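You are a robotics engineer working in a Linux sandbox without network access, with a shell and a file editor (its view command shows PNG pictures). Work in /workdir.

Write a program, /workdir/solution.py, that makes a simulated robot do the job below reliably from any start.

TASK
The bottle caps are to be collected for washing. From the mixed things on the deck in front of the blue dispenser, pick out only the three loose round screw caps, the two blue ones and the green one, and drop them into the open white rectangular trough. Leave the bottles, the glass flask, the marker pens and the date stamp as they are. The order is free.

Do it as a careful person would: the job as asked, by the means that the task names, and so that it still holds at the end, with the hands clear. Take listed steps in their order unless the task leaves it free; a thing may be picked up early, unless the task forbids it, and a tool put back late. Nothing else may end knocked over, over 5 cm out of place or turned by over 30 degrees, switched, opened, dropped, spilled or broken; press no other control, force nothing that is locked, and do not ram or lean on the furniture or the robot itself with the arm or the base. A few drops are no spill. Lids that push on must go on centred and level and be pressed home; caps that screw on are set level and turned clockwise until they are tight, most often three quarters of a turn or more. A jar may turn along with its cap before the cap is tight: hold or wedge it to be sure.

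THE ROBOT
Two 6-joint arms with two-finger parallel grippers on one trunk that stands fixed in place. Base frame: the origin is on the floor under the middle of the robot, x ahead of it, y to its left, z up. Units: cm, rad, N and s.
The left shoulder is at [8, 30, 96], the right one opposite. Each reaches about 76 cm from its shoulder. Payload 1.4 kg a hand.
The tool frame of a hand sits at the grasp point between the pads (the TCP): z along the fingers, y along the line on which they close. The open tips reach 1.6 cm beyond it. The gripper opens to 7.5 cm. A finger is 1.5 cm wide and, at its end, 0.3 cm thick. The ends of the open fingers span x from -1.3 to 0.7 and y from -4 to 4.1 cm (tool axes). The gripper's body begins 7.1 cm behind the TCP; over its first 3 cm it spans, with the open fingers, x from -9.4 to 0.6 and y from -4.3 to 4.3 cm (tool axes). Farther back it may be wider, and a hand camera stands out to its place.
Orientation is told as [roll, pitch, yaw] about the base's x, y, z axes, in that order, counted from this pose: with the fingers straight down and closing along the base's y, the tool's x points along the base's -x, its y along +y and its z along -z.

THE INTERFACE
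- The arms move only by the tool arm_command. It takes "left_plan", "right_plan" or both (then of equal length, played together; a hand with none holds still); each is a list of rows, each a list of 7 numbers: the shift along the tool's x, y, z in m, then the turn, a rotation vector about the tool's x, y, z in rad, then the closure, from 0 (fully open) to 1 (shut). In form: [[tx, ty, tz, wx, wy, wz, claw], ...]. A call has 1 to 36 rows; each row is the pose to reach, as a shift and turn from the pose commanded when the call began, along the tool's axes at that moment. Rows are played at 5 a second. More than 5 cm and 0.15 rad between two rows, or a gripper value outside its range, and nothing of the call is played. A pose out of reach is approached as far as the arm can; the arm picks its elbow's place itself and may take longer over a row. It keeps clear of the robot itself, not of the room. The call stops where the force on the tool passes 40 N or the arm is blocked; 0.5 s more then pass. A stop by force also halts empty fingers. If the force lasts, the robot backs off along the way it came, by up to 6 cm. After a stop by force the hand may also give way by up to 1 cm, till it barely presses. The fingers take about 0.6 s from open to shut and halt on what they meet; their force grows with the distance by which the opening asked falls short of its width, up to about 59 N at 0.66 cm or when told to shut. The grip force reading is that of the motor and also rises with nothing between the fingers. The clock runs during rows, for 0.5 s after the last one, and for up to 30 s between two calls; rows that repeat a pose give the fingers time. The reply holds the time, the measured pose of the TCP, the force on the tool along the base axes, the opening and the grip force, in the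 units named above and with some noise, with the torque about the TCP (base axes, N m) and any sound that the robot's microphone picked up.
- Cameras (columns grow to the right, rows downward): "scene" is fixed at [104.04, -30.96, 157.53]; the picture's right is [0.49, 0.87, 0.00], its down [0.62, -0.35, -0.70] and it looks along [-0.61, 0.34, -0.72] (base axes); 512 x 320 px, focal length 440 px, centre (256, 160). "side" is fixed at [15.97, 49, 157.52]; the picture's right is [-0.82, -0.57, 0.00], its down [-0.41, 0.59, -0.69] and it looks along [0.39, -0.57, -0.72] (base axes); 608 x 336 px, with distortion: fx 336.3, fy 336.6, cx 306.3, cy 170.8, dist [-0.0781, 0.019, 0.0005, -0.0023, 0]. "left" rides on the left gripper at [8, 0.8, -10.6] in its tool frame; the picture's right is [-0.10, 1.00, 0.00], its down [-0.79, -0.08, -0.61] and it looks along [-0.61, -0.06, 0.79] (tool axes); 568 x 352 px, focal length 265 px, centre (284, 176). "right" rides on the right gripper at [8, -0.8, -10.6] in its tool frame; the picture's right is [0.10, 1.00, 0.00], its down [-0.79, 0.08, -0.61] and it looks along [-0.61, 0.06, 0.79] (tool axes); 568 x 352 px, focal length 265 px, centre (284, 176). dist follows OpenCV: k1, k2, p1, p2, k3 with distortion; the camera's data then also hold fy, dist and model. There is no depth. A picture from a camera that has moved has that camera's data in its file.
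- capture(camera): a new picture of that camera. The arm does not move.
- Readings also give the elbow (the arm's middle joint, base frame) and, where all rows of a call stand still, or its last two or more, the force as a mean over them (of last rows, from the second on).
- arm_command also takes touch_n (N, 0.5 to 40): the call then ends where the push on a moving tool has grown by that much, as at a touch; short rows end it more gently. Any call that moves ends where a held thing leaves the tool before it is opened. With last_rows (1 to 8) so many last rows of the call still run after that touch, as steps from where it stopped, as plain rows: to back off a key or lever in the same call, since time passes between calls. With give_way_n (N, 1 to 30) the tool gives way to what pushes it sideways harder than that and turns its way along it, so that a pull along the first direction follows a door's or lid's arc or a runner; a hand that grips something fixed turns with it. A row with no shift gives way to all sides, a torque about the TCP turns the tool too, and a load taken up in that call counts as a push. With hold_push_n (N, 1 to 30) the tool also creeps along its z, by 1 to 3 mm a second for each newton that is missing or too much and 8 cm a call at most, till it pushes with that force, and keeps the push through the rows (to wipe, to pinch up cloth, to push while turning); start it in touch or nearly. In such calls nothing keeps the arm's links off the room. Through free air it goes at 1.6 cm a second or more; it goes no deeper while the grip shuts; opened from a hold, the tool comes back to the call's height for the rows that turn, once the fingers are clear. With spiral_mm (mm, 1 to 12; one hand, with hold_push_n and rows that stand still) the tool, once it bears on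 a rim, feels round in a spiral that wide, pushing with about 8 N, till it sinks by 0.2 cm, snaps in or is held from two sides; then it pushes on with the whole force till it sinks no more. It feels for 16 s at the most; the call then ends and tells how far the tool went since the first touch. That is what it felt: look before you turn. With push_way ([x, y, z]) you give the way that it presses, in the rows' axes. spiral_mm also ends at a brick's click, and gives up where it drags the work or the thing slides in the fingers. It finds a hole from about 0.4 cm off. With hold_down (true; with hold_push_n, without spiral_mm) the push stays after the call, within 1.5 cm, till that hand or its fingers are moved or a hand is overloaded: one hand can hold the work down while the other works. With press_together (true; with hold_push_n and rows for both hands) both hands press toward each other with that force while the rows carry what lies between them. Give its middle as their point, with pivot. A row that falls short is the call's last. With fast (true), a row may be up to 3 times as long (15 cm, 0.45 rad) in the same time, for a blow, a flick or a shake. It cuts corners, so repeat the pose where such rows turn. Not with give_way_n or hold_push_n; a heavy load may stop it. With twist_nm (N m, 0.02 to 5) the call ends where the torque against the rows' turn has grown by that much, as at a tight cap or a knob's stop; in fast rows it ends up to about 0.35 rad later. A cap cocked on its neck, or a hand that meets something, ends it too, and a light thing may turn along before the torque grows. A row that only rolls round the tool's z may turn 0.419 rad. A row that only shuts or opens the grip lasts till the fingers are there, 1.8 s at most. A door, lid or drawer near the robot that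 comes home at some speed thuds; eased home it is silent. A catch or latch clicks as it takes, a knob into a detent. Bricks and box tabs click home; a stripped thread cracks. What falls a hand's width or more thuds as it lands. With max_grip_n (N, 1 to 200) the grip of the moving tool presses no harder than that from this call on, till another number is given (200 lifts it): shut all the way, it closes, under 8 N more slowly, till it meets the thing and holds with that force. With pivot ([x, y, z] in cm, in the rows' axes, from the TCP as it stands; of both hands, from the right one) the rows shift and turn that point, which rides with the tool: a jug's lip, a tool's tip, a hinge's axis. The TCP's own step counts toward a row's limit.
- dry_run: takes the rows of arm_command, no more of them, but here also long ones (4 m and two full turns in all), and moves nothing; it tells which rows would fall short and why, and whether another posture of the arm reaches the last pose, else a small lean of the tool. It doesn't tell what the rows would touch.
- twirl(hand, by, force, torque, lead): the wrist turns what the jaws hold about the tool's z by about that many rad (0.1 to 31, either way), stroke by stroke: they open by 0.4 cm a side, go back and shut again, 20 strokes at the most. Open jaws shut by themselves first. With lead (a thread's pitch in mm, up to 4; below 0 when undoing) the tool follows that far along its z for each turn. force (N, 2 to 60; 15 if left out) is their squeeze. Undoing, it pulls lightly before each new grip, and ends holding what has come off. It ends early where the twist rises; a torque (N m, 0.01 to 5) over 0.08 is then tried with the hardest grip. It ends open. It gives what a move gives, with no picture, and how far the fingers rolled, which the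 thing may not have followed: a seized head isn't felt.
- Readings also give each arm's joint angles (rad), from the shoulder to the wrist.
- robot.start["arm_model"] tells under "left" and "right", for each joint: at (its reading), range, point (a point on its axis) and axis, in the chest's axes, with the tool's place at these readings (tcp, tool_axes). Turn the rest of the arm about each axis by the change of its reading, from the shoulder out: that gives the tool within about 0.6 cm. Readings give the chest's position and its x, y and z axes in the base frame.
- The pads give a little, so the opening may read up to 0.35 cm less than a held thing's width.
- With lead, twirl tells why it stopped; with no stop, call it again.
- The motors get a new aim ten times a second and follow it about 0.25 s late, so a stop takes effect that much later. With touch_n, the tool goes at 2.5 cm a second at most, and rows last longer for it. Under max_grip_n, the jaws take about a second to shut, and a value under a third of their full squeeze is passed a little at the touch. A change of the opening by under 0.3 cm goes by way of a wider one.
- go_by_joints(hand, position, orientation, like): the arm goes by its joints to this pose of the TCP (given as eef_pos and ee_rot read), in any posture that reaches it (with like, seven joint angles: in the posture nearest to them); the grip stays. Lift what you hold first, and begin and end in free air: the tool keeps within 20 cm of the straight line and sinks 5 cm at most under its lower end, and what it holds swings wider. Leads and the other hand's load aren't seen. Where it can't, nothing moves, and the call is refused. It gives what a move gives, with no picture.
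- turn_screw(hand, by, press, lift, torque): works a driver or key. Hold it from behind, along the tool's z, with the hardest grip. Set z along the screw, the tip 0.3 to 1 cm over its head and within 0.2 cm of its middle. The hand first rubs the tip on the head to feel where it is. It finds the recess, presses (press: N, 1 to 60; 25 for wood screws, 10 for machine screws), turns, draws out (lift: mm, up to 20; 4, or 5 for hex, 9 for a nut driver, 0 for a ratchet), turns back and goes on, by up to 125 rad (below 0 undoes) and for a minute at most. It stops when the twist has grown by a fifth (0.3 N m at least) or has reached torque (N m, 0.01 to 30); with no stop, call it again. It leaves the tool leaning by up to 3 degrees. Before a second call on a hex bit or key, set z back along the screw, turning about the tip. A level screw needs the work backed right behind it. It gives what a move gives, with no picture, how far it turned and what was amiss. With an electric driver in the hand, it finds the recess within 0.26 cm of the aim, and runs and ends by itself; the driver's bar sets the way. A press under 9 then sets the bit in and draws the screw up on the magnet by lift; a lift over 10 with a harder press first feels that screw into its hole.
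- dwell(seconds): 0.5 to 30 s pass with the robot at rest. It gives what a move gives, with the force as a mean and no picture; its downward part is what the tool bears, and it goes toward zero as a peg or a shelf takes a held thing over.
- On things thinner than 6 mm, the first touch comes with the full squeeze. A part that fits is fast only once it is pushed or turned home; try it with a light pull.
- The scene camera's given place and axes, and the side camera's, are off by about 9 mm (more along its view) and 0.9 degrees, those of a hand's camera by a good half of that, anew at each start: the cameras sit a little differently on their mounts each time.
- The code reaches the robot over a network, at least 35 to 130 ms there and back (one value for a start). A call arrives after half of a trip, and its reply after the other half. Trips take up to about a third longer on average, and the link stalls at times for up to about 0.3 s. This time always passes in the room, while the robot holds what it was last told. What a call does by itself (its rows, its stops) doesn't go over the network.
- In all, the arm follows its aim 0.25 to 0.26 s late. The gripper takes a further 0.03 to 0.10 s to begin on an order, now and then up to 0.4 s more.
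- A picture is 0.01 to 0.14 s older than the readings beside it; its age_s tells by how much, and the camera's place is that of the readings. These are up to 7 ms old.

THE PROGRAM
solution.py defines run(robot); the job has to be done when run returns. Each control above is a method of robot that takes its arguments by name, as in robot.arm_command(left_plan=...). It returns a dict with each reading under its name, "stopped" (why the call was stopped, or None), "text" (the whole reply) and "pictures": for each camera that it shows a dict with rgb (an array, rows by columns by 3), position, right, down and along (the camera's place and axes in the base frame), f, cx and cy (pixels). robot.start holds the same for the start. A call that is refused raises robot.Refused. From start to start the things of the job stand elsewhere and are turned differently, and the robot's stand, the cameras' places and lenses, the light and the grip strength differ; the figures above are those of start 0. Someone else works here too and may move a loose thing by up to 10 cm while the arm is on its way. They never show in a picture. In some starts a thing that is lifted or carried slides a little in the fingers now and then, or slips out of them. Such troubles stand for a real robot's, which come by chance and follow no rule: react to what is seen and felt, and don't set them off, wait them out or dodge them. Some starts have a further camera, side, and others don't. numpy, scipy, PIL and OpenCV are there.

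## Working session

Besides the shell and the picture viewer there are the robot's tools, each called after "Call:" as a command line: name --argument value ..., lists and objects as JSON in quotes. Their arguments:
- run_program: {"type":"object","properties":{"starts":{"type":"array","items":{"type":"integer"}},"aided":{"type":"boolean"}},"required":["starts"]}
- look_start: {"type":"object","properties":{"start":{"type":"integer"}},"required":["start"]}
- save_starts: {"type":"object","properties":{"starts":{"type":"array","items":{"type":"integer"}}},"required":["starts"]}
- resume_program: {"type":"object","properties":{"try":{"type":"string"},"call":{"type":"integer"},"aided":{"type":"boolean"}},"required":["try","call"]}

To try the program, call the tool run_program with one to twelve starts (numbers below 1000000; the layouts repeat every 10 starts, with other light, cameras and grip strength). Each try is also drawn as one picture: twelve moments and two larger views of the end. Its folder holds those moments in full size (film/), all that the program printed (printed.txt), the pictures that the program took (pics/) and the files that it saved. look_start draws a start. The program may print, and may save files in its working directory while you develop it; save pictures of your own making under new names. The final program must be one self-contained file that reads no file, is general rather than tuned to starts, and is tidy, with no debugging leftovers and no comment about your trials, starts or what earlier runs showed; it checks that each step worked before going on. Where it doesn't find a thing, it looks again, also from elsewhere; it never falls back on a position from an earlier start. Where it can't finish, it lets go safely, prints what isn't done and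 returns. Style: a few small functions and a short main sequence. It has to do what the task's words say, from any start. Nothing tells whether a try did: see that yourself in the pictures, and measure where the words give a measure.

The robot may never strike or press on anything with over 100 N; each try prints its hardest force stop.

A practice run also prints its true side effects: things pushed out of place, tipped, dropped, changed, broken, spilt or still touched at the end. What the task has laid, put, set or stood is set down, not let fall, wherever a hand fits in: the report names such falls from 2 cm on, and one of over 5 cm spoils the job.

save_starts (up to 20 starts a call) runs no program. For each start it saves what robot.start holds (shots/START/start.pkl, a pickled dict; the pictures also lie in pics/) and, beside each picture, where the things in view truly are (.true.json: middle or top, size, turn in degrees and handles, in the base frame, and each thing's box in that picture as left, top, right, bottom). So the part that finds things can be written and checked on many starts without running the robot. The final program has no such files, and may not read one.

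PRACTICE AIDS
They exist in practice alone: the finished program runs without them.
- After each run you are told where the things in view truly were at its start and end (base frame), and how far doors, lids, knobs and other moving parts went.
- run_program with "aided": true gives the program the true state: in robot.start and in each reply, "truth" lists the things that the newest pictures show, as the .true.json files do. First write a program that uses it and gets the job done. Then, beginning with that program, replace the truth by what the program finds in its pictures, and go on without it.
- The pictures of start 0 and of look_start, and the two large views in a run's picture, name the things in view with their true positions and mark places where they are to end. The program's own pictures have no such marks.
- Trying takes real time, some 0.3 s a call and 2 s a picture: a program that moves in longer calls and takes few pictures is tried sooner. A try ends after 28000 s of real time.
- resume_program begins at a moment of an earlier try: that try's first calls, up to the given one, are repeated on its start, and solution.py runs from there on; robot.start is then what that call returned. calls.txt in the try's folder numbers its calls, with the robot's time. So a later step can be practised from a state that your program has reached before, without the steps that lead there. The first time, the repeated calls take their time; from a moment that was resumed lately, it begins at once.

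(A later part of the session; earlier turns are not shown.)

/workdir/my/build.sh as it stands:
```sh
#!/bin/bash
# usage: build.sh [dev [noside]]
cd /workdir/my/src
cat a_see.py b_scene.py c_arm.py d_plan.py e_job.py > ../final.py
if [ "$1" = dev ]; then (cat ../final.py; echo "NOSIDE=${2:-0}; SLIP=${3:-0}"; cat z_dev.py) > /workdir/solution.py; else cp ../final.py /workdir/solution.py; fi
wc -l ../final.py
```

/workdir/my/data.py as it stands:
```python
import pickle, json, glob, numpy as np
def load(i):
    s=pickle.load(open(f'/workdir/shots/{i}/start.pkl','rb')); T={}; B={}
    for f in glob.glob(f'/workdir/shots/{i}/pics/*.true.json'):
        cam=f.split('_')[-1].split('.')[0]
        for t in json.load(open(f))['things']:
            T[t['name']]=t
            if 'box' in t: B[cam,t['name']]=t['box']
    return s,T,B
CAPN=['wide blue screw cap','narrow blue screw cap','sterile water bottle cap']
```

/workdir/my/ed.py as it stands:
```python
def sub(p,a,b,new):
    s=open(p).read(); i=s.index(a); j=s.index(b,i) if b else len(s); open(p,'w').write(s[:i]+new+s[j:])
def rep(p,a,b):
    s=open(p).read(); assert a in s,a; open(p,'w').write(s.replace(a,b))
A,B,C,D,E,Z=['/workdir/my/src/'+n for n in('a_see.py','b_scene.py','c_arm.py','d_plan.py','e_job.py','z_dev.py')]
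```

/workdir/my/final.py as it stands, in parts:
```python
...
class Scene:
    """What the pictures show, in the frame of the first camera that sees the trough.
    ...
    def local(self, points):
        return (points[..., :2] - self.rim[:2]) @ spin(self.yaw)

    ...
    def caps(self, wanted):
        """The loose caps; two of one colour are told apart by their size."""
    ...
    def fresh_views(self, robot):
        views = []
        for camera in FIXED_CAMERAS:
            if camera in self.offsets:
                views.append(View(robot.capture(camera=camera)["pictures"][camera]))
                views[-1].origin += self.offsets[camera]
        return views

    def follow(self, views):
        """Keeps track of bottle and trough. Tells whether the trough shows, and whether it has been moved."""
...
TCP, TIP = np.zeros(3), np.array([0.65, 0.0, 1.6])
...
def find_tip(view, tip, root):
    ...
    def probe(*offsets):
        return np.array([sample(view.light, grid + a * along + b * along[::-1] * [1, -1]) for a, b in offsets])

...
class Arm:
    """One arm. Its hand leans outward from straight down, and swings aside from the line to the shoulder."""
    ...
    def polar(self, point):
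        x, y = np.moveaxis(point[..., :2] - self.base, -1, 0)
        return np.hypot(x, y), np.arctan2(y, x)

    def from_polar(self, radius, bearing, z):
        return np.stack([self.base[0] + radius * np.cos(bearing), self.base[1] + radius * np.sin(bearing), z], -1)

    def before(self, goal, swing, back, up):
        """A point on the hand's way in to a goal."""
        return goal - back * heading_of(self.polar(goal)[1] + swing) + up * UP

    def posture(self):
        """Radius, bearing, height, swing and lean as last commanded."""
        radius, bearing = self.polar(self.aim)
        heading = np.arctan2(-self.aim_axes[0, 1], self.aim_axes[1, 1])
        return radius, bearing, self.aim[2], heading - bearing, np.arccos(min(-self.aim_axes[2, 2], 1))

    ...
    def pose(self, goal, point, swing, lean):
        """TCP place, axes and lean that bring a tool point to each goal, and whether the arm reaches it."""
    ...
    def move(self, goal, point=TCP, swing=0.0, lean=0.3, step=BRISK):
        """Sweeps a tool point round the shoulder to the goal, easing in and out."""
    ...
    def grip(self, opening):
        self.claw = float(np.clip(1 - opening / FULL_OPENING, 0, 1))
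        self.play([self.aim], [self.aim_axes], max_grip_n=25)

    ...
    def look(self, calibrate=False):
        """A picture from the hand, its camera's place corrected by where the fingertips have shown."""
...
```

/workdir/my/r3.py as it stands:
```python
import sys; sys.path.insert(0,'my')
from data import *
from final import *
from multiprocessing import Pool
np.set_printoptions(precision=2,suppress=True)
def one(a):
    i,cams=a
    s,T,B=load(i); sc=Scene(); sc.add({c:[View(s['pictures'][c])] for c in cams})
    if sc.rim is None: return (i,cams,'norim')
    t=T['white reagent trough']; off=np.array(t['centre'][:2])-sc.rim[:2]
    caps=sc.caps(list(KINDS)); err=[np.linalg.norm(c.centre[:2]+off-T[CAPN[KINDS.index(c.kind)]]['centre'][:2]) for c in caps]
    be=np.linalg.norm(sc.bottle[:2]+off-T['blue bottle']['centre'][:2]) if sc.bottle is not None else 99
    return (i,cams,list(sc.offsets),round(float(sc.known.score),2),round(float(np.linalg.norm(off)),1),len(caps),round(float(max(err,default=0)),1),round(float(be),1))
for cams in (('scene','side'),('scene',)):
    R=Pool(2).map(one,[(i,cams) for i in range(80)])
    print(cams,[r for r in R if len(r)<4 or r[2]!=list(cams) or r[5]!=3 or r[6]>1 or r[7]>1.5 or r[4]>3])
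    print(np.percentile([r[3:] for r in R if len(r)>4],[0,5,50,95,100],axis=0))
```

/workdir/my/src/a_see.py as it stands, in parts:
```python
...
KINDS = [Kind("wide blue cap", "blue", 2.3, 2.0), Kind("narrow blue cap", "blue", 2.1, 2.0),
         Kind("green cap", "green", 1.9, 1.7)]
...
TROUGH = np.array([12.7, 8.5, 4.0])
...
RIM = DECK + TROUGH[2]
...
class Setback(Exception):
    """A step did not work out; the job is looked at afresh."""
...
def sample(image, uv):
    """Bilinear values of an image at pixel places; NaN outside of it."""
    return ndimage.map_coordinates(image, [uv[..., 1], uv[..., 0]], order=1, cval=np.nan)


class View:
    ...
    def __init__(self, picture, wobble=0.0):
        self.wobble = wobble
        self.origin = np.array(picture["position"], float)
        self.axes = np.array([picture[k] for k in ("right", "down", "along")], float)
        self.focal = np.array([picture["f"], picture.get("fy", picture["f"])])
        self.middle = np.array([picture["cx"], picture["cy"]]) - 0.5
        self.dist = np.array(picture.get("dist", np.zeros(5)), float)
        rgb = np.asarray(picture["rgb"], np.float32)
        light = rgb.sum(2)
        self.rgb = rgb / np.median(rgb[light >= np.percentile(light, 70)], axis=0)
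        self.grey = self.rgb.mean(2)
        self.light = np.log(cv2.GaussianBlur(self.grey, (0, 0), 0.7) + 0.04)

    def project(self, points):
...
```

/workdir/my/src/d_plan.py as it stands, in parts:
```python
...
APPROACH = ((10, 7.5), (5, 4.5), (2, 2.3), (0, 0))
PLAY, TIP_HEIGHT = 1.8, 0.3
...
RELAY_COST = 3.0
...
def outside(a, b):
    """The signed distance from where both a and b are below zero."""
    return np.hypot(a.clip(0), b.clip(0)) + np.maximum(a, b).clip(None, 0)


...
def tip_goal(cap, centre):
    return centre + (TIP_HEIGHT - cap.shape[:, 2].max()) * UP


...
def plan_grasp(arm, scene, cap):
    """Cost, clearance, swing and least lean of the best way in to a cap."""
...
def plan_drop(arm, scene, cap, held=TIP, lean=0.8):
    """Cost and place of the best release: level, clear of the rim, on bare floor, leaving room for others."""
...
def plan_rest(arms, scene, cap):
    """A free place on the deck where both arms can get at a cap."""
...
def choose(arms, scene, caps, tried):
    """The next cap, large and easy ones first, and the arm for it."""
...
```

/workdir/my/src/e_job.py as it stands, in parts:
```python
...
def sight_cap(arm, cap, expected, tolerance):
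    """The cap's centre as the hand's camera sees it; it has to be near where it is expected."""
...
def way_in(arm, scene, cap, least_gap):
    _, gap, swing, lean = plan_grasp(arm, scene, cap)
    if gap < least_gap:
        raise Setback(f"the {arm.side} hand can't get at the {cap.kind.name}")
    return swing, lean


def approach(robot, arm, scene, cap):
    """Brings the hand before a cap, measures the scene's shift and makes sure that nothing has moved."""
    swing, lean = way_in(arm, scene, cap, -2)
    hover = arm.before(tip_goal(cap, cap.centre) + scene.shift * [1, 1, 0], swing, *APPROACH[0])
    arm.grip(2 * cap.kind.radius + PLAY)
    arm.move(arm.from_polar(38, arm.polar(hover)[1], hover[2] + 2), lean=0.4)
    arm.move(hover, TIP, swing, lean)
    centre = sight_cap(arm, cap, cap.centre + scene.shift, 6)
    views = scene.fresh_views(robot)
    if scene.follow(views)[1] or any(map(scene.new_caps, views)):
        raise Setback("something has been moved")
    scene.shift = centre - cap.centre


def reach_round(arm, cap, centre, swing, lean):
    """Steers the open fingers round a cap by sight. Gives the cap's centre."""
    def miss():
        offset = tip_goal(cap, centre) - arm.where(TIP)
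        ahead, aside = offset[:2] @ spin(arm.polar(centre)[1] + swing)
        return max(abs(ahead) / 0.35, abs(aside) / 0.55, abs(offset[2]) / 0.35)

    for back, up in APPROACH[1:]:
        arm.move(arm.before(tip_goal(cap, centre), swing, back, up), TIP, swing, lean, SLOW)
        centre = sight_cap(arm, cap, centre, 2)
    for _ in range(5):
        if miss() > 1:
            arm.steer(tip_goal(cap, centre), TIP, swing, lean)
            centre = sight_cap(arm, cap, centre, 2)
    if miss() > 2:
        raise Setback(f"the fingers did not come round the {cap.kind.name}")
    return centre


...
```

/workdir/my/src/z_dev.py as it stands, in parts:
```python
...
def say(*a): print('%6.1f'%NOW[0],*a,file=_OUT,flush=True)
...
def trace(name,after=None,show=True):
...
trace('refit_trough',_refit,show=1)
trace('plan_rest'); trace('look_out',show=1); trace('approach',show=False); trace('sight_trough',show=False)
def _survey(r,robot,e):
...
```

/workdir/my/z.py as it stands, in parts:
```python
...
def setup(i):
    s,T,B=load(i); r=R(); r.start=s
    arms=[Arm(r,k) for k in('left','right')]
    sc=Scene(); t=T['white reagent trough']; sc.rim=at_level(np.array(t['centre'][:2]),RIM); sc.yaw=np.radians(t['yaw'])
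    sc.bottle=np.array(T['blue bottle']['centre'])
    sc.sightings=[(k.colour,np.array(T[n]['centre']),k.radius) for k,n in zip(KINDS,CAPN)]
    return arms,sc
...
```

```bash
cd /workdir/my; python3 - <<'EOF'
from ed import *
rep(A,'''        self.light = np.log(cv2.GaussianBlur(self.grey, (0, 0), 0.7) + 0.04)
''','''        self.light, self.glow = (np.log(cv2.GaussianBlur(image, (0, 0), 0.7) + 0.04)
                                 for image in (self.grey, self.rgb.max(2)))
''')
rep(C,'sample(view.light, grid','sample(view.glow, grid')
sub(E,'def approach(','def reach_round(','''def calibrate(arm, goal, swing):
    """Shows the fingertips to the hand's camera against the bright deck before a goal."""
    for back in (12, 14, 13):
        if len(arm.mount_errors) < 2:
            arm.move(arm.before(goal, swing, back, APPROACH[0][1]), TIP, swing, lean=0.4)
            arm.look(calibrate=True)


def approach(robot, arm, scene, cap):
    """Brings the hand before a cap, measures the scene's shift and makes sure that nothing has moved."""
    swing, lean = way_in(arm, scene, cap, -2)
    goal = tip_goal(cap, cap.centre) + scene.shift * [1, 1, 0]
    hover = arm.before(goal, swing, *APPROACH[0])
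    arm.grip(2 * cap.kind.radius + PLAY)
    arm.move(arm.from_polar(38, arm.polar(hover)[1], hover[2] + 2), lean=0.4)
    calibrate(arm, goal, swing)
    arm.move(hover, TIP, swing, lean)
    centre = sight_cap(arm, cap, cap.centre + scene.shift, 6)
    views = scene.fresh_views(robot)
    if scene.follow(views)[1] or any(map(scene.new_caps, views)):
        raise Setback("something has been moved")
    scene.shift = centre - cap.centre


''')
rep(Z,"trace('plan_rest');","""_nf=Arm.note_fingertips
def nf(s,view):
    n=len(s.mount_errors); _nf(s,view)
    if TAG[0]=='calibrate': LOG[-1].update(cal=(s.place,s.axes,s.opening)); say('calibrate',s.side,s.mount_errors[n:],'lean %.0f r %.0f'%(np.degrees(s.posture()[4]),s.posture()[0]))
Arm.note_fingertips=nf
trace('calibrate',show=False); trace('plan_rest');""")
EOF
./build.sh dev
```

```text
894 ../final.py
```

Call:
run_program --starts '[103,83,104,105,106,107,108,109,110,111]' --aided true

```text
start 103: the program ran to its end; ended at 207 s after 120 calls; force stops 0; side effects: none; picture: runs/025_start103/film.png
truly, at the start (base frame, cm): wide blue screw cap middle [68.0, 16.0, 87.0], turned 0.0 degrees; white reagent trough middle [73.2, 0.6, 88.0], turned -156.0 degrees; narrow blue screw cap middle [62.0, 6.0, 87.0], turned 0.0 degrees; sterile water bottle cap middle [73.0, -13.0, 86.8], turned 0.0 degrees; blue marker pen middle [62.0, -29.8, 86.9], turned 10.0 degrees; blue marker cap middle [62.9, -34.9, 86.9], turned 10.0 degrees; blue bottle middle [71.1, 24.4, 94.6], turned 176.0 degrees; black marker pen middle [82.0, -16.5, 86.9], turned 20.0 degrees; black marker cap middle [80.2, -11.6, 86.9], turned 20.0 degrees
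truly, at the end (base frame, cm): wide blue screw cap middle [71.7, 0.7, 87.4], turned -47.0 degrees; white reagent trough middle [73.2, 0.6, 88.0], turned -156.0 degrees; narrow blue screw cap middle [76.6, 0.5, 88.5], turned 84.0 degrees; sterile water bottle cap middle [70.3, -2.9, 88.5], turned -44.0 degrees; blue marker pen middle [62.0, -29.8, 86.9], turned 10.0 degrees; blue marker cap middle [62.9, -34.9, 86.9], turned 10.0 degrees; blue bottle middle [71.1, 24.4, 94.6], turned 176.0 degrees
truly, parts that move: dispenser plate carrier slides from 0 (shut) to 148 (open) mm: 0 at the start, 0 to 0 on the way, 0 at the end; blue pump cover turns from 0 (shut) to 95 (open) degrees: -0 at the start, -0 to -0 on the way, -0 at the end
All three caps lie in the trough.
RESULT ok W[ 1.33 -0.7  87.4 ]/0 N[-3.07  1.47 88.5 ]/90 G[ 4.07  2.02 88.5 ]/114

start 83: the program ran to its end; ended at 196 s after 116 calls; force stops 0; side effects: none; picture: runs/025_start83/film.png
truly, at the start (base frame, cm): wide blue screw cap middle [68.0, 16.0, 87.0], turned 0.0 degrees; white reagent trough middle [73.2, 0.6, 88.0], turned -156.0 degrees; narrow blue screw cap middle [62.0, 6.0, 87.0], turned 0.0 degrees; sterile water bottle cap middle [73.0, -13.0, 86.8], turned 0.0 degrees; blue marker pen middle [62.0, -29.8, 86.9], turned 10.0 degrees; blue marker cap middle [62.9, -34.9, 86.9], turned 10.0 degrees; blue bottle middle [71.1, 24.4, 94.6], turned 176.0 degrees; black marker pen middle [82.0, -16.5, 86.9], turned 20.0 degrees; black marker cap middle [80.2, -11.6, 86.9], turned 20.0 degrees
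truly, at the end (base frame, cm): wide blue screw cap middle [70.7, 0.0, 87.4], turned -49.0 degrees; white reagent trough middle [73.2, 0.6, 88.0], turned -156.0 degrees; narrow blue screw cap middle [77.1, 0.7, 87.4], turned 129.0 degrees; sterile water bottle cap middle [73.4, -0.4, 89.2], turned 12.0 degrees; blue marker pen middle [62.0, -29.8, 86.9], turned 10.0 degrees; blue marker cap middle [62.9, -34.9, 86.9], turned 10.0 degrees; blue bottle middle [71.1, 24.4, 94.6], turned 176.0 degrees
truly, parts that move: dispenser plate carrier slides from 0 (shut) to 148 (open) mm: 0 at the start, 0 to 0 on the way, 0 at the end; blue pump cover turns from 0 (shut) to 95 (open) degrees: -0 at the start, -0 to -0 on the way, -0 at the end
All three caps lie in the trough.
RESULT ok W[ 2.53 -0.47 87.4 ]/0 N[-3.6   1.49 87.4 ]/180 G[ 0.22  0.99 89.2 ]/0

start 104: the program ran to its end; ended at 262 s after 148 calls; force stops 0; side effects: none; picture: runs/025_start104/film.png
truly, at the start (base frame, cm): wide blue screw cap middle [68.0, 6.0, 87.0], turned 0.0 degrees; white reagent trough middle [71.8, -11.1, 88.0], turned 81.0 degrees; narrow blue screw cap middle [62.0, -4.0, 87.0], turned 0.0 degrees; sterile water bottle cap middle [73.0, -23.0, 86.8], turned 0.0 degrees; blue marker pen middle [62.0, -39.8, 86.9], turned 10.0 degrees; blue marker cap middle [62.9, -44.9, 86.9], turned 10.0 degrees; blue bottle middle [71.1, 18.4, 94.6], turned 94.0 degrees; black marker cap middle [80.2, -21.6, 86.9], turned 20.0 degrees; black marker pen middle [82.0, -26.5, 86.9], turned 20.0 degrees
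truly, at the end (base frame, cm): wide blue screw cap middle [69.6, -14.2, 87.4], turned -23.0 degrees; white reagent trough middle [71.7, -10.8, 88.0], turned 81.0 degrees; narrow blue screw cap middle [70.4, -7.9, 87.4], turned -10.0 degrees; sterile water bottle cap middle [72.9, -11.0, 87.2], turned 17.0 degrees; blue marker pen middle [62.0, -39.8, 86.9], turned 10.0 degrees; blue marker cap middle [62.9, -44.9, 86.9], turned 10.0 degrees; blue bottle middle [71.1, 18.4, 94.6], turned 94.0 degrees
truly, parts that move: dispenser plate carrier slides from 0 (shut) to 148 (open) mm: 0 at the start, 0 to 0 on the way, 0 at the end; blue pump cover turns from 0 (shut) to 95 (open) degrees: -0 at the start, -0 to -0 on the way, -0 at the end
Setting the wide blue cap down: the left hand can't get at the trough well
All three caps lie in the trough.
RESULT ok W[-3.69  1.54 87.4 ]/0 N[ 2.66  1.74 87.4 ]/0 G[-0.01 -1.22 87.2 ]/0

start 105: the program ran to its end; ended at 175 s after 115 calls; force stops 0; side effects: none; picture: runs/025_start105/film.png
truly, at the start (base frame, cm): wide blue screw cap middle [63.0, 16.0, 87.0], turned 0.0 degrees; white reagent trough middle [68.4, 3.2, 88.0], turned 0.0 degrees; narrow blue screw cap middle [57.0, 6.0, 87.0], turned 0.0 degrees; sterile water bottle cap middle [68.0, -13.0, 86.8], turned 0.0 degrees; blue marker pen middle [57.0, -29.8, 86.9], turned 10.0 degrees; blue marker cap middle [57.9, -34.9, 86.9], turned 10.0 degrees; blue bottle middle [70.0, 25.1, 94.6], turned 36.0 degrees; small blue-capped bottle middle [72.8, 46.2, 90.6], turned -12.0 degrees; black marker pen middle [77.0, -16.5, 86.9], turned 20.0 degrees; black marker cap middle [75.2, -11.6, 86.9], turned 20.0 degrees; tall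 glass flask middle [82.8, 32.7, 98.5], turned 0.0 degrees
truly, at the end (base frame, cm): wide blue screw cap middle [70.1, 3.9, 87.4], turned -159.0 degrees; white reagent trough middle [68.4, 3.2, 88.0], turned 0.0 degrees; narrow blue screw cap middle [68.7, 4.4, 89.4], turned 169.0 degrees; sterile water bottle cap middle [64.8, 1.5, 87.2], turned 13.0 degrees; blue marker pen middle [57.0, -29.8, 86.9], turned 10.0 degrees; blue marker cap middle [57.9, -34.9, 86.9], turned 10.0 degrees; blue bottle middle [70.0, 25.1, 94.6], turned 36.0 degrees; small blue-capped bottle middle [72.8, 46.2, 90.6], turned -12.0 degrees
truly, parts that move: dispenser plate carrier slides from 0 (shut) to 148 (open) mm: 0 at the start, 0 to 0 on the way, 0 at the end; blue pump cover turns from 0 (shut) to 95 (open) degrees: -0 at the start, -0 to -0 on the way, -0 at the end
All three caps lie in the trough.
RESULT ok W[ 1.7  0.7 87.4]/180 N[ 0.3  1.2 89.4]/180 G[-3.6 -1.7 87.2]/0

start 106: the program ran to its end; ended at 257 s after 147 calls; force stops 0; side effects: none; picture: runs/025_start106/film.png
truly, at the start (base frame, cm): wide blue screw cap middle [68.0, 11.0, 87.0], turned 0.0 degrees; white reagent trough middle [73.2, -4.1, 88.0], turned -119.0 degrees; narrow blue screw cap middle [62.0, 1.0, 87.0], turned 0.0 degrees; sterile water bottle cap middle [73.0, -18.0, 86.8], turned 0.0 degrees; blue marker pen middle [62.0, -34.8, 86.9], turned 10.0 degrees; blue marker cap middle [62.9, -39.9, 86.9], turned 10.0 degrees; blue bottle middle [74.1, 28.7, 94.6], turned 82.0 degrees; black marker cap middle [80.2, -16.6, 86.9], turned 20.0 degrees; black marker pen middle [82.0, -21.5, 86.9], turned 20.0 degrees
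truly, at the end (base frame, cm): wide blue screw cap middle [71.4, -5.5, 87.4], turned -14.0 degrees; white reagent trough middle [73.2, -4.1, 88.0], turned -119.0 degrees; narrow blue screw cap middle [76.8, -1.1, 88.7], turned -90.0 degrees; sterile water bottle cap middle [73.6, -8.6, 88.3], turned 64.0 degrees; blue marker pen middle [62.0, -34.8, 86.9], turned 10.0 degrees; blue marker cap middle [62.9, -39.9, 86.9], turned 10.0 degrees; blue bottle middle [74.1, 28.7, 94.6], turned 82.0 degrees
truly, parts that move: dispenser plate carrier slides from 0 (shut) to 148 (open) mm: 0 at the start, 0 to 0 on the way, 0 at the end; blue pump cover turns from 0 (shut) to 95 (open) degrees: -0 at the start, -0 to -0 on the way, -0 at the end
Setting the wide blue cap down: the left hand can't get at the trough well
All three caps lie in the trough.
RESULT ok W[ 2.1 -0.9 87.4]/0 N[-4.37  1.69 88.7 ]/112 G[ 3.74  2.53 88.3 ]/90

start 107: the program ran to its end; ended at 246 s after 146 calls; force stops 0; side effects: none; picture: runs/025_start107/film.png
truly, at the start (base frame, cm): wide blue screw cap middle [68.0, 6.0, 87.0], turned 0.0 degrees; white reagent trough middle [74.0, -6.8, 88.0], turned -150.0 degrees; narrow blue screw cap middle [62.0, -4.0, 87.0], turned 0.0 degrees; sterile water bottle cap middle [73.0, -23.0, 86.8], turned 0.0 degrees; blue marker pen middle [62.0, -39.8, 86.9], turned 10.0 degrees; blue marker cap middle [62.9, -44.9, 86.9], turned 10.0 degrees; blue bottle middle [75.2, 23.6, 94.6], turned 155.0 degrees; small blue-capped bottle middle [80.9, 34.6, 90.6], turned 127.0 degrees; black marker cap middle [80.2, -21.6, 86.9], turned 20.0 degrees; black marker pen middle [82.0, -26.5, 86.9], turned 20.0 degrees
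truly, at the end (base frame, cm): wide blue screw cap middle [70.8, -6.8, 87.4], turned -17.0 degrees; white reagent trough middle [74.0, -6.8, 88.0], turned -150.0 degrees; narrow blue screw cap middle [75.8, -4.3, 87.4], turned -5.0 degrees; sterile water bottle cap middle [77.4, -7.7, 88.4], turned -175.0 degrees; blue marker pen middle [62.0, -39.8, 86.9], turned 10.0 degrees; blue marker cap middle [62.9, -44.9, 86.9], turned 10.0 degrees; blue bottle middle [75.2, 23.6, 94.6], turned 155.0 degrees
truly, parts that move: dispenser plate carrier slides from 0 (shut) to 148 (open) mm: 0 at the start, 0 to 0 on the way, 0 at the end; blue pump cover turns from 0 (shut) to 95 (open) degrees: -0 at the start, -0 to -0 on the way, -0 at the end
Setting the wide blue cap down: the left hand can't get at the trough well
All three caps lie in the trough.
RESULT ok W[ 2.77 -1.6  87.4 ]/0 N[-2.81 -1.27 87.4 ]/0 G[-2.49  2.48 88.4 ]/112

start 108: the program ran to its end; ended at 190 s after 116 calls; force stops 0; side effects: none; picture: runs/025_start108/film.png
truly, at the start (base frame, cm): wide blue screw cap middle [63.0, 11.0, 87.0], turned 0.0 degrees; white reagent trough middle [68.3, -4.3, 88.0], turned -75.0 degrees; narrow blue screw cap middle [57.0, 1.0, 87.0], turned 0.0 degrees; sterile water bottle cap middle [68.0, -18.0, 86.8], turned 0.0 degrees; blue marker pen middle [57.0, -34.8, 86.9], turned 10.0 degrees; blue marker cap middle [57.9, -39.9, 86.9], turned 10.0 degrees; blue bottle middle [70.4, 22.4, 94.6], turned 89.0 degrees; black marker cap middle [75.2, -16.6, 86.9], turned 20.0 degrees; black marker pen middle [77.0, -21.5, 86.9], turned 20.0 degrees; tall glass flask middle [82.8, 27.7, 98.5], turned 0.0 degrees
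truly, at the end (base frame, cm): wide blue screw cap middle [66.8, -1.4, 87.4], turned -12.0 degrees; white reagent trough middle [68.1, -4.4, 88.0], turned -76.0 degrees; narrow blue screw cap middle [67.3, -8.1, 87.4], turned -12.0 degrees; sterile water bottle cap middle [70.4, -4.3, 88.3], turned -78.0 degrees; blue marker pen middle [57.0, -34.8, 86.9], turned 10.0 degrees; blue marker cap middle [57.9, -39.9, 86.9], turned 10.0 degrees; blue bottle middle [70.4, 22.4, 94.6], turned 89.0 degrees; black marker cap middle [75.2, -16.6, 86.9], turned 20.0 degrees
truly, parts that move: dispenser plate carrier slides from 0 (shut) to 148 (open) mm: 0 at the start, 0 to 0 on the way, 0 at the end; blue pump cover turns from 0 (shut) to 95 (open) degrees: -0 at the start, -0 to -0 on the way, -0 at the end
All three caps lie in the trough.
RESULT ok W[-3.23 -0.54 87.4 ]/0 N[ 3.4  -1.67 87.4 ]/0 G[ 0.46  2.26 88.3 ]/90

start 109: the program ran to its end; ended at 177 s after 111 calls; force stops 0; side effects: none; picture: runs/025_start109/film.png
truly, at the start (base frame, cm): wide blue screw cap middle [63.0, 6.0, 87.0], turned 0.0 degrees; white reagent trough middle [68.7, -6.0, 88.0], turned 34.0 degrees; narrow blue screw cap middle [57.0, -4.0, 87.0], turned 0.0 degrees; sterile water bottle cap middle [68.0, -23.0, 86.8], turned 0.0 degrees; blue marker pen middle [57.0, -39.8, 86.9], turned 10.0 degrees; blue marker cap middle [57.9, -44.9, 86.9], turned 10.0 degrees; blue bottle middle [64.4, 17.1, 94.6], turned 123.0 degrees; black marker cap middle [75.2, -21.6, 86.9], turned 20.0 degrees; black marker pen middle [77.0, -26.5, 86.9], turned 20.0 degrees; small blue-capped bottle middle [78.1, 36.8, 90.6], turned -101.0 degrees; tall glass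 flask middle [82.8, 22.7, 98.5], turned 0.0 degrees; date stamp middle [81.0, -14.0, 90.2], turned 0.0 degrees
truly, at the end (base frame, cm): wide blue screw cap middle [66.8, -8.7, 87.4], turned -12.0 degrees; white reagent trough middle [68.7, -6.0, 88.0], turned 34.0 degrees; narrow blue screw cap middle [70.6, -3.0, 87.4], turned -5.0 degrees; sterile water bottle cap middle [73.7, -6.1, 88.3], turned -148.0 degrees; blue marker pen middle [57.0, -39.8, 86.9], turned 10.0 degrees; blue marker cap middle [57.9, -44.9, 86.9], turned 10.0 degrees; blue bottle middle [64.4, 17.1, 94.6], turned 123.0 degrees; black marker cap middle [75.2, -21.6, 86.9], turned 20.0 degrees; black marker pen middle [77.0, -26.5, 86.9], turned 20.0 degrees
truly, parts that move: dispenser plate carrier slides from 0 (shut) to 148 (open) mm: 0 at the start, 0 to 0 on the way, 0 at the end; blue pump cover turns from 0 (shut) to 95 (open) degrees: -0 at the start, -0 to -0 on the way, -0 at the end
All three caps lie in the trough.
RESULT ok W[-3.08 -1.18 87.4 ]/0 N[ 3.25  1.42 87.4 ]/0 G[ 4.09 -2.88 88.3 ]/90

start 110: the program ran to its end; ended at 193 s after 119 calls; force stops 0; side effects: none; picture: runs/025_start110/film.png
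truly, at the start (base frame, cm): wide blue screw cap middle [63.0, 11.0, 87.0], turned 0.0 degrees; white reagent trough middle [66.7, -4.6, 88.0], turned -101.0 degrees; narrow blue screw cap middle [57.0, 1.0, 87.0], turned 0.0 degrees; sterile water bottle cap middle [68.0, -18.0, 86.8], turned 0.0 degrees; blue marker pen middle [57.0, -34.8, 86.9], turned 10.0 degrees; blue marker cap middle [57.9, -39.9, 86.9], turned 10.0 degrees; blue bottle middle [67.0, 25.4, 94.6], turned -99.0 degrees; black marker cap middle [75.2, -16.6, 86.9], turned 20.0 degrees; black marker pen middle [77.0, -21.5, 86.9], turned 20.0 degrees; tall glass flask middle [82.8, 27.7, 98.5], turned 0.0 degrees
truly, at the end (base frame, cm): wide blue screw cap middle [65.9, -0.8, 87.4], turned -8.0 degrees; white reagent trough middle [66.7, -4.6, 88.0], turned -101.0 degrees; narrow blue screw cap middle [64.3, -7.8, 87.4], turned -10.0 degrees; sterile water bottle cap middle [69.1, -3.6, 88.5], turned -92.0 degrees; blue marker pen middle [57.0, -34.8, 86.9], turned 10.0 degrees; blue marker cap middle [57.9, -39.9, 86.9], turned 10.0 degrees; blue bottle middle [67.0, 25.4, 94.6], turned -99.0 degrees; black marker cap middle [75.2, -16.6, 86.9], turned 20.0 degrees
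truly, parts that move: dispenser plate carrier slides from 0 (shut) to 148 (open) mm: 0 at the start, 0 to 0 on the way, 0 at the end; blue pump cover turns from 0 (shut) to 95 (open) degrees: -0 at the start, -0 to -0 on the way, -0 at the end
All three caps lie in the trough.
RESULT ok W[-3.58 -1.51 87.4 ]/0 N[ 3.6  -1.75 87.4 ]/0 G[-1.44  2.17 88.5 ]/111

start 111: the program ran to its end; ended at 191 s after 114 calls; force stops 0; side effects: none; picture: runs/025_start111/film.png
truly, at the start (base frame, cm): wide blue screw cap middle [63.0, 11.0, 87.0], turned 0.0 degrees; white reagent trough middle [69.2, -6.5, 88.0], turned -162.0 degrees; narrow blue screw cap middle [57.0, 1.0, 87.0], turned 0.0 degrees; sterile water bottle cap middle [68.0, -18.0, 86.8], turned 0.0 degrees; blue marker pen middle [57.0, -34.8, 86.9], turned 10.0 degrees; blue marker cap middle [57.9, -39.9, 86.9], turned 10.0 degrees; blue bottle middle [71.4, 22.1, 94.6], turned 168.0 degrees; small blue-capped bottle middle [75.0, 42.6, 90.6], turned 127.0 degrees; black marker cap middle [75.2, -16.6, 86.9], turned 20.0 degrees; black marker pen middle [77.0, -21.5, 86.9], turned 20.0 degrees; tall glass flask middle [82.8, 27.7, 98.5], turned 0.0 degrees
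truly, at the end (base frame, cm): wide blue screw cap middle [67.4, -7.4, 87.4], turned -7.0 degrees; white reagent trough middle [69.2, -6.5, 88.0], turned -162.0 degrees; narrow blue screw cap middle [72.0, -4.6, 87.4], turned -9.0 degrees; sterile water bottle cap middle [71.7, -7.9, 88.3], turned 23.0 degrees; blue marker pen middle [57.0, -34.8, 86.9], turned 10.0 degrees; blue marker cap middle [57.9, -39.9, 86.9], turned 10.0 degrees; blue bottle middle [71.4, 22.1, 94.6], turned 168.0 degrees; small blue-capped bottle middle [75.0, 42.6, 90.6], turned 127.0 degrees; black marker cap middle [75.2, -16.6, 86.9], turned 20.0 degrees
truly, parts that move: dispenser plate carrier slides from 0 (shut) to 148 (open) mm: 0 at the start, 0 to 0 on the way, 0 at the end; blue pump cover turns from 0 (shut) to 95 (open) degrees: -0 at the start, -0 to -0 on the way, -0 at the end
All three caps lie in the trough.
RESULT ok W[ 1.99  0.3  87.4 ]/0 N[-3.25 -0.94 87.4 ]/0 G[-1.95  2.1  88.3 ]/90
```

```bash
cd /workdir; for d in runs/025_*; do echo $d $(grep -h " calibrate " $d/dev.txt | sed 's/.*calibrate //; s/array//g; s/  */ /g; s/[][(),]//g' | tr '\n' '|'); done; grep -c "mount None" runs/025_*/dev.txt | grep -v ":0"; grep -h "SETBACK\|MOVED\|STOPPED" runs/025_*/dev.txt | cut -c1-170; grep -h " release " runs/025_*/dev.txt | sed 's/.*err //' | tr -d '[]' | python3 -c "
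import sys,numpy as np
E=np.array([l.split() for l in sys.stdin],float); print(len(E),E.mean(0).round(2),E.std(0).round(2),np.abs(E).max(0))"; grep -c sight_cap runs/02[345]_*/dev.txt | sed 's/runs.//; s/.dev.txt//' | tr '\n' ' '
```

```text
runs/025_start103 left -0.81 -0.64 1.71 lean 37 r 56|left lean 34 r 55|left -0.81 -0.64 1.71 lean 35 r 55|right -0.27 0.16 0.8 lean 32 r 57|right -0.29 0.16 0.79 lean 28 r 55|
runs/025_start104 left -0.98 0.01 0.74 lean 23 r 53|left -0.91 0. 0.87 lean 23 r 51|right -0.07 -0.39 0.43 lean 23 r 52|right -0.08 -0.4 0.37 lean 23 r 50|
runs/025_start105 left -0.19 0.31 0.25 lean 23 r 46|left -0.15 0.27 0.2 lean 23 r 44|right 0.57 0.07 -0.35 lean 23 r 53|right 0.66 0.03 -0.48 lean 23 r 51|
runs/025_start106 left 0.69 0.24 0.2 lean 23 r 53|left 0.55 0.23 0.4 lean 23 r 51|right -0.03 0.51 0.05 lean 23 r 46|right -0.07 0.5 0.1 lean 23 r 44|
runs/025_start107 left -0.56 -0.28 0.64 lean 26 r 54|left -0.36 -0.29 0.8 lean 23 r 52|right 0.41 -0.18 -0.76 lean 23 r 52|right 0.5 -0.17 -0.78 lean 23 r 50|
runs/025_start108 left 0.12 -0.43 0.25 lean 23 r 48|left 0.1 -0.43 0.23 lean 23 r 46|right -0.76 -0.28 0.13 lean 23 r 48|right -0.7 -0.27 0.11 lean 23 r 46|
runs/025_start109 right 0.11 -0.3 0.43 lean 24 r 53|right 0.09 -0.31 0.48 lean 23 r 51|
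runs/025_start110 left -0. 0.12 1.31 lean 23 r 48|left -0.02 0.12 1.29 lean 23 r 46|right 0.3 0.66 0.05 lean 23 r 47|right 0.29 0.66 0.04 lean 23 r 45|
runs/025_start111 left 0.47 0.03 -0.46 lean 23 r 49|left 0.48 0.03 -0.46 lean 23 r 47|right 0.83 -0.07 -0.08 lean 23 r 48|right 0.91 -0.06 -0.11 lean 23 r 46|
runs/025_start83 left 0.28 -0.27 0.04 lean 34 r 55|left 0.17 -0.25 0.25 lean 31 r 54|right -0.25 -0.25 0.4 lean 32 r 57|right -0.24 -0.21 0.35 lean 28 r 55|
 196.5       MOVED wide blue screw cap [71.5, 0.3, 87.4] [71.7, 0.7, 87.4] -50.0 -47.0 0
33 [-0.26 -0.05  0.02] [0.39 0.27 0.64] [0.83 0.51 1.2 ]
023_start80:16 023_start81:14 023_start82:14 023_start83:15 023_start84:21 023_start85:15 023_start86:85 023_start87:20 023_start88:15 023_start89:16 023_start90:14 023_start91:15 024_start100:15 024_start101:14 024_start103:21 024_start86:20 024_start92:14 024_start93:15 024_start94:23 024_start95:13 024_start96:20 024_start97:20 024_start98:15 024_start99:16 025_start103:15 025_start104:21 025_start105:15 025_start106:20 025_start107:21 025_start108:15 025_start109:16 025_start110:16 025_start111:14 025_start83:16 
```

```bash
cd /workdir; cat my/z3.py; echo ------; cat my/z.py | head -50; python3 - <<'EOF'
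import sys; sys.path.insert(0,'my')
from data import *
for i in range(10):
    s,T,B=load(i); off=np.array(T[CAPN[0]]['centre'][:2])-[63,11]
    print(i,off,(np.array(T['white reagent trough']['centre'][:2])-off).round(1),T['white reagent trough']['yaw'],(np.array(T['blue bottle']['centre'][:2])-off).round(1), {n:(np.array(t['centre'][:2])-off).round(0).tolist() for n,t in T.items() if 'centre' in t and ('bottle' in n or 'flask' in n) and n not in CAPN and n!='blue bottle'})
EOF
```

```text
import sys; sys.path.insert(0,'my')
from z import *
from multiprocessing import Pool
arms,sc=setup(0)
print([(r,int(np.degrees(arms[1].pose(arms[1].from_polar(r,0.,DECK+.3),TIP,0.,0.)[2]))) for r in range(48,78,2)])
def box(sc,p): return outside(*(np.abs(sc.local(p))-TROUGH[:2]/2))
def trial(seed):
    rng=np.random.default_rng(seed); arms,sc=setup(seed%10); k=rng.integers(4)
    s0=list(sc.sightings); r0=sc.rim.copy()
    while True:
        a=rng.uniform(0,6.283); d=rng.uniform(4,10)*np.array([np.cos(a),np.sin(a),0]); sc.sightings=list(s0); sc.rim=r0.copy()
        if k==3: sc.rim=r0+d
        else: sc.sightings[k]=(s0[k][0],s0[k][1]+d,s0[k][2])
        P=[(c,r) for _,c,r in sc.sightings]+[(sc.bottle,4)]
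        if all(box(sc,c)>r+0.7 for c,r in P) and all(np.linalg.norm((P[i][0]-P[j][0])[:2])>P[i][1]+P[j][1]+0.7 for i in range(4) for j in range(i)) and min(c[0] for c,_ in P)>51: break
    wanted=list(KINDS); worst=9; info=''
    while sc.sightings:
        caps=sc.caps(wanted)
        g,cap,arm=max(((plan_grasp(a,sc,c)[1],c,a) for c in caps for a in arms),key=lambda o:o[0])
        if g<worst: worst=g; info=(cap.kind.name[:5],round(float(min(a.polar(cap.centre)[0] for a in arms))),round(float(box(sc,cap.centre)-cap.kind.radius),1))
        sc.sightings=[s for s in sc.sightings if s[1] is not cap.centre]; wanted.remove(cap.kind)
    drop=min(plan_drop(a,sc,cap)[0] for a in arms)
    return int(k),round(float(worst),1),info,round(float(drop),1),round(float(min(a.polar(sc.rim)[0] for a in arms)))
R=Pool(2).map(trial,range(120))
for k in range(4):
    r=[x for x in R if x[0]==k]; print(k,len(r),'bad',[x[1:3] for x in r if x[1]<0.2],'nodrop',[x[3:] for x in r if x[3]>20])
------
import sys,cv2
sys.path.insert(0,'my')
from data import *
from final import *
np.set_printoptions(precision=2,suppress=True,linewidth=200)
class R: pass
def setup(i):
    s,T,B=load(i); r=R(); r.start=s
    arms=[Arm(r,k) for k in('left','right')]
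    sc=Scene(); t=T['white reagent trough']; sc.rim=at_level(np.array(t['centre'][:2]),RIM); sc.yaw=np.radians(t['yaw'])
    sc.bottle=np.array(T['blue bottle']['centre'])
    sc.sightings=[(k.colour,np.array(T[n]['centre']),k.radius) for k,n in zip(KINDS,CAPN)]
    return arms,sc
if __name__=='__main__':
  for i in range(10):
    arms,sc=setup(i); wanted=list(KINDS); print('L',i)
    while sc.sightings:
        cap,arm=choose(arms,sc,sc.caps(wanted),[])
        g=plan_grasp(arm,sc,cap); d={a.side:plan_drop(a,sc,cap,TIP,g[3]) for a in arms}
        use=arm if d[arm.side][0]<min(v[0] for v in d.values())+RELAY_COST else [a for a in arms if a is not arm][0]
        goal=d[use.side][1]; lean=use.pose(goal,TIP,0.0,g[3])[2]
        print('  ',cap.kind.name[:6],arm.side,np.array(g),'drops',np.array([v[0] for v in d.values()]),use.side,sc.local(goal),goal[2],'lean %.0f'%np.degrees(lean))
        sc.filled|=np.linalg.norm(Scene.FLOOR-sc.local(goal),axis=1)<cap.kind.radius+0.1
        sc.sightings=[s for s in sc.sightings if s[1] is not cap.centre]; wanted.remove(cap.kind)
0 [0. 0.] [66.7 -4.6] -101.0 [67.  25.4] {'tall glass flask': [83.0, 28.0]}
1 [0. 0.] [69.2 -6.5] -162.0 [71.4 22.1] {'small blue-capped bottle': [75.0, 43.0], 'tall glass flask': [83.0, 28.0]}
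2 [0. 0.] [69.2 -4.2] 108.0 [63.6 28.1] {'small blue-capped bottle': [75.0, 40.0], 'tall glass flask': [83.0, 28.0]}
3 [5. 5.] [68.2 -4.4] -156.0 [66.1 19.4] {}
4 [ 5. -5.] [66.8 -6.1] 81.0 [66.1 23.4] {}
5 [0. 5.] [68.4 -1.8] 0.0 [70.  20.1] {'small blue-capped bottle': [73.0, 41.0], 'tall glass flask': [83.0, 28.0]}
6 [5. 0.] [68.2 -4.1] -119.0 [69.1 28.7] {}
7 [ 5. -5.] [69.  -1.8] -150.0 [70.2 28.6] {'small blue-capped bottle': [76.0, 40.0]}
8 [0. 0.] [68.3 -4.3] -75.0 [70.4 22.4] {'tall glass flask': [83.0, 28.0]}
9 [ 0. -5.] [68.7 -1. ] 34.0 [64.4 22.1] {'small blue-capped bottle': [78.0, 42.0], 'tall glass flask': [83.0, 28.0]}
```

```bash
cd /workdir; cat > my/z4.py <<'EOF'
import os; os.environ['OMP_NUM_THREADS']='1'
import sys; sys.path.insert(0,'my')
from z import *
from multiprocessing import Pool
def box(sc,p): return outside(*(np.abs(sc.local(p))-TROUGH[:2]/2))
def trial(seed):
    rng=np.random.default_rng(seed); arms,sc=setup(0); off=np.array([rng.choice([0,5,5]),rng.choice([-5,0,5]),0.])
    sc.sightings=[(c,p+off,r) for c,p,r in sc.sightings]
    while True:
        sc.rim=np.array([rng.uniform(66,70.5),rng.uniform(-7.5,-0.5),RIM])+off; sc.yaw=rng.uniform(0,np.pi)
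        sc.bottle=np.array([rng.uniform(62.5,72.5),rng.uniform(18,30),94.6])+off
        if all(box(sc,c)>r+1.0 for _,c,r in sc.sightings) and np.linalg.norm((sc.bottle-sc.sightings[0][1])[:2])>7.8: break
    sc.shift=np.append(rng.normal(size=2)*1.0,rng.normal()*0.5+0.3)
    wanted=list(KINDS); tried=[]; log=[]; worst=9; lean_max=0
    for n in range(15):
        if not sc.sightings: break
        cap,arm=choose(arms,sc,sc.caps(wanted),tried); tried.append((cap.kind,arm))
        g=plan_grasp(arm,sc,cap)
        if g[1]<-0.7: log.append(cap.kind.name[0]+arm.side[0]+'X'); continue
        worst=min(worst,g[1]); lean=float(arm.pose(tip_goal(cap,cap.centre)+sc.shift,TIP,g[2],g[3])[2]); held=np.array([0.2,0,1.1])
        d={a:plan_drop(a,sc,cap,held,lean) for a in arms}
        if d[arm][0]<min(v[0] for v in d.values())+RELAY_COST:
            goal=d[arm][1]; log.append(cap.kind.name[0]+arm.side[0]+'%.0f'%d[arm][0]); lean_max=max(lean_max,float(arm.pose(goal+sc.shift,held,0.0,lean)[2])-lean)
            sc.filled|=np.linalg.norm(Scene.FLOOR-sc.local(goal),axis=1)<cap.kind.radius+0.1
            sc.sightings=[s for s in sc.sightings if s[1] is not cap.centre]; wanted.remove(cap.kind)
        else:
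            p=plan_rest(arms,sc,cap); log.append(cap.kind.name[0]+arm.side[0]+'>')
            sc.sightings=[(c,p if q is cap.centre else q,r) for c,q,r in sc.sightings]
    return seed,len(sc.sightings),round(float(worst),1),round(np.degrees(lean_max)),' '.join(log),off[:2],(sc.rim-off)[:2],round(np.degrees(sc.yaw)),(sc.bottle-off)[:2],sc.shift
if __name__=='__main__':
    R=Pool(2).map(trial,range(int(sys.argv[1])))
    print('unfinished',sum(r[1]>0 for r in R),'of',len(R),'gap pct',np.percentile([r[2] for r in R],[0,2,5,10,25,50]),'tilt',np.percentile([r[3] for r in R],[50,90,100]),'rounds',np.bincount([len(r[4].split()) for r in R]))
    for r in R:
        if r[1] or r[2]<0.3 or len(r[4].split())>5: print(*r)
EOF
time python3 my/z4.py 200
```

```text
unfinished 0 of 200 gap pct [-0.6 -0.3  0.1  0.3  0.9  1.2] tilt [18. 24. 26.] rounds [  0   0   0 132  68]
12 0 -0.1 14 nr3 wr4 gr7 [ 5. -5.] [70.26 -6.17] 32 [66.   20.77] [-0.63 -1.32  0.25]
13 0 -0.2 26 wl> wr7 nl9 gr18 [5. 5.] [69.85 -1.82] 47 [63.27 29.36] [1.83 0.03 0.04]
20 0 0.0 8 nr3 wr3 gr4 [ 5. -5.] [68.08 -6.65] 94 [66.59 18.86] [-0.91 -0.9  -0.2 ]
25 0 -0.3 11 nr3 wl> wr4 gr8 [ 5. -5.] [66.   -5.98] 66 [62.52 20.32] [ 1.04 -0.54  1.41]
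31 0 0.2 18 wl4 nr4 gr8 [5. 5.] [66.3  -2.79] 85 [69.27 18.48] [0.78 0.27 0.88]
55 0 -0.0 23 wl> wr5 nr14 gr16 [5. 5.] [69.92 -5.97] 41 [67.43 27.04] [ 1.5  -1.17  0.71]
59 0 0.1 17 nr3 gr5 wl> wr11 [5. 0.] [69.72 -6.68] 68 [64.36 19.92] [-0.09 -1.09  1.38]
63 0 -0.4 26 nr5 wl> wr8 gr13 [5. 0.] [70.47 -6.12] 91 [64.5  20.07] [1.41 0.2  0.91]
72 0 -0.0 22 wl4 nl6 gr7 [5. 5.] [66.03 -5.88] 21 [69.66 21.73] [1.   1.11 0.46]
76 0 0.1 25 wl5 nl13 gr> gl16 [5. 5.] [70.43 -2.72] 130 [63.28 21.71] [0.63 1.43 0.99]
90 0 0.1 26 wl> wr5 nr9 gr14 [5. 0.] [69.07 -3.87] 75 [69.46 19.5 ] [1.76 1.2  0.62]
100 0 0.2 25 wl5 nl13 gr14 [5. 5.] [68.68 -5.48] 8 [72.24 25.16] [0.7  0.7  0.67]
104 0 -0.5 20 wl> wr5 nr14 gr15 [5. 5.] [69.11 -5.99] 23 [66.25 27.05] [ 2.18 -0.28  0.15]
110 0 0.1 24 wl4 nl5 gr> gl9 [5. 5.] [68.31 -2.51] 90 [64.9  28.52] [0.52 1.21 1.24]
115 0 -0.4 17 nl4 wl7 gr13 [5. 5.] [68.72 -3.69] 148 [62.51 19.41] [ 0.   -0.23 -0.05]
119 0 0.2 23 wl4 nl8 gr14 [5. 5.] [69.29 -1.77] 26 [70.07 18.29] [ 0.79 -0.2   0.66]
135 0 0.1 20 nr3 wl7 gr11 [5. 0.] [67.26 -1.19] 178 [64.73 20.21] [-0.56 -0.03  1.09]
158 0 0.1 24 wl5 nr7 gr15 [5. 5.] [69.5  -3.33] 107 [69.93 29.83] [ 1.27 -0.82  0.39]
163 0 -0.6 24 wl4 nl8 gr12 [5. 5.] [66.12 -3.52] 144 [64.99 24.04] [2.11 0.88 0.33]
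real	4m7.918s
user	7m23.494s
sys	0m35.517s
```

Call:
save_starts --starts '[1000,2001,3502,7773,12344,23455,34566,45677,56788,67899,100000,212121,333332,444443,555554,666665,777776,888887,999998,999999]'

```text
shots/1000: start.pkl, pics/000_scene.true.json, pics/000_right.true.json, pics/000_left.true.json, pics/000_side.true.json
shots/2001: start.pkl, pics/000_scene.true.json, pics/000_right.true.json, pics/000_left.true.json, pics/000_side.true.json
shots/3502: start.pkl, pics/000_scene.true.json, pics/000_right.true.json, pics/000_left.true.json, pics/000_side.true.json
shots/7773: start.pkl, pics/000_scene.true.json, pics/000_right.true.json, pics/000_left.true.json, pics/000_side.true.json
shots/12344: start.pkl, pics/000_scene.true.json, pics/000_right.true.json, pics/000_left.true.json, pics/000_side.true.json
shots/23455: start.pkl, pics/000_scene.true.json, pics/000_right.true.json, pics/000_left.true.json, pics/000_side.true.json
shots/34566: start.pkl, pics/000_scene.true.json, pics/000_right.true.json, pics/000_left.true.json, pics/000_side.true.json
shots/45677: start.pkl, pics/000_scene.true.json, pics/000_right.true.json, pics/000_left.true.json, pics/000_side.true.json
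shots/56788: start.pkl, pics/000_scene.true.json, pics/000_right.true.json, pics/000_left.true.json, pics/000_side.true.json
shots/67899: start.pkl, pics/000_scene.true.json, pics/000_right.true.json, pics/000_left.true.json, pics/000_side.true.json
shots/100000: start.pkl, pics/000_scene.true.json, pics/000_right.true.json, pics/000_left.true.json, pics/000_side.true.json
shots/212121: start.pkl, pics/000_scene.true.json, pics/000_right.true.json, pics/000_left.true.json, pics/000_side.true.json
shots/333332: start.pkl, pics/000_scene.true.json, pics/000_right.true.json, pics/000_left.true.json, pics/000_side.true.json
shots/444443: start.pkl, pics/000_scene.true.json, pics/000_right.true.json, pics/000_left.true.json, pics/000_side.true.json
shots/555554: start.pkl, pics/000_scene.true.json, pics/000_right.true.json, pics/000_left.true.json, pics/000_side.true.json
shots/666665: start.pkl, pics/000_scene.true.json, pics/000_right.true.json, pics/000_left.true.json, pics/000_side.true.json
shots/777776: start.pkl, pics/000_scene.true.json, pics/000_right.true.json, pics/000_left.true.json, pics/000_side.true.json
shots/888887: start.pkl, pics/000_scene.true.json, pics/000_right.true.json, pics/000_left.true.json, pics/000_side.true.json
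shots/999998: start.pkl, pics/000_scene.true.json, pics/000_right.true.json, pics/000_left.true.json, pics/000_side.true.json
shots/999999: start.pkl, pics/000_scene.true.json, pics/000_right.true.json, pics/000_left.true.json, pics/000_side.true.json
```

```bash
cd /workdir; sed 's/for i in range(80)/for i in [1000, 2001, 3502, 7773, 12344, 23455, 34566, 45677, 56788, 67899, 100000, 212121, 333332, 444443, 555554, 666665, 777776, 888887, 999998, 999999]/' my/r3.py > my/r3b.py; OMP_NUM_THREADS=1 python3 my/r3b.py; cat my/final.py | sed -n '/^class Scene/,/^# -.*moving/p' | awk 'length>120' ; awk 'length>120 {print FILENAME": "FNR": "length}' my/src/[a-e]*.py
```

```text
('scene', 'side') [(7773, ('scene', 'side'), ['side', 'scene'], 0.89, 0.2, 3, 0.4, 1.3), (34566, ('scene', 'side'), ['side', 'scene'], 0.79, 1.5, 3, 0.3, 0.4)]
[[0.74 0.2  3.   0.2  0.  ]
 [0.79 0.2  3.   0.29 0.1 ]
 [0.89 1.2  3.   0.35 0.35]
 [0.97 2.13 3.   0.51 0.92]
 [0.97 2.7  3.   0.6  1.3 ]]
('scene',) [(3502, ('scene',), ['scene'], 0.9, 1.0, 3, 0.3, 99.0), (7773, ('scene',), ['scene'], 0.64, 3.8, 3, 0.8, 1.3), (34566, ('scene',), ['scene'], 0.64, 3.7, 3, 0.3, 0.4), (777776, ('scene',), ['scene'], 0.86, 1.4, 3, 0.3, 99.0), (888887, ('scene',), ['scene'], 0.86, 2.1, 3, 0.5, 99.0)]
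[[ 0.64  0.2   3.    0.2   0.  ]
 [ 0.64  0.29  3.    0.29  0.1 ]
 [ 0.88  1.25  3.    0.35  0.5 ]
 [ 0.97  3.71  3.    0.61 99.  ]
 [ 0.97  3.8   3.    0.8  99.  ]]
        return within(centre - AREA_MIDDLE, AREA) and not hidden and not within(self.local(centre), TROUGH[:2] / 2 + 1.1)
my/src/b_scene.py: 63: 121
```

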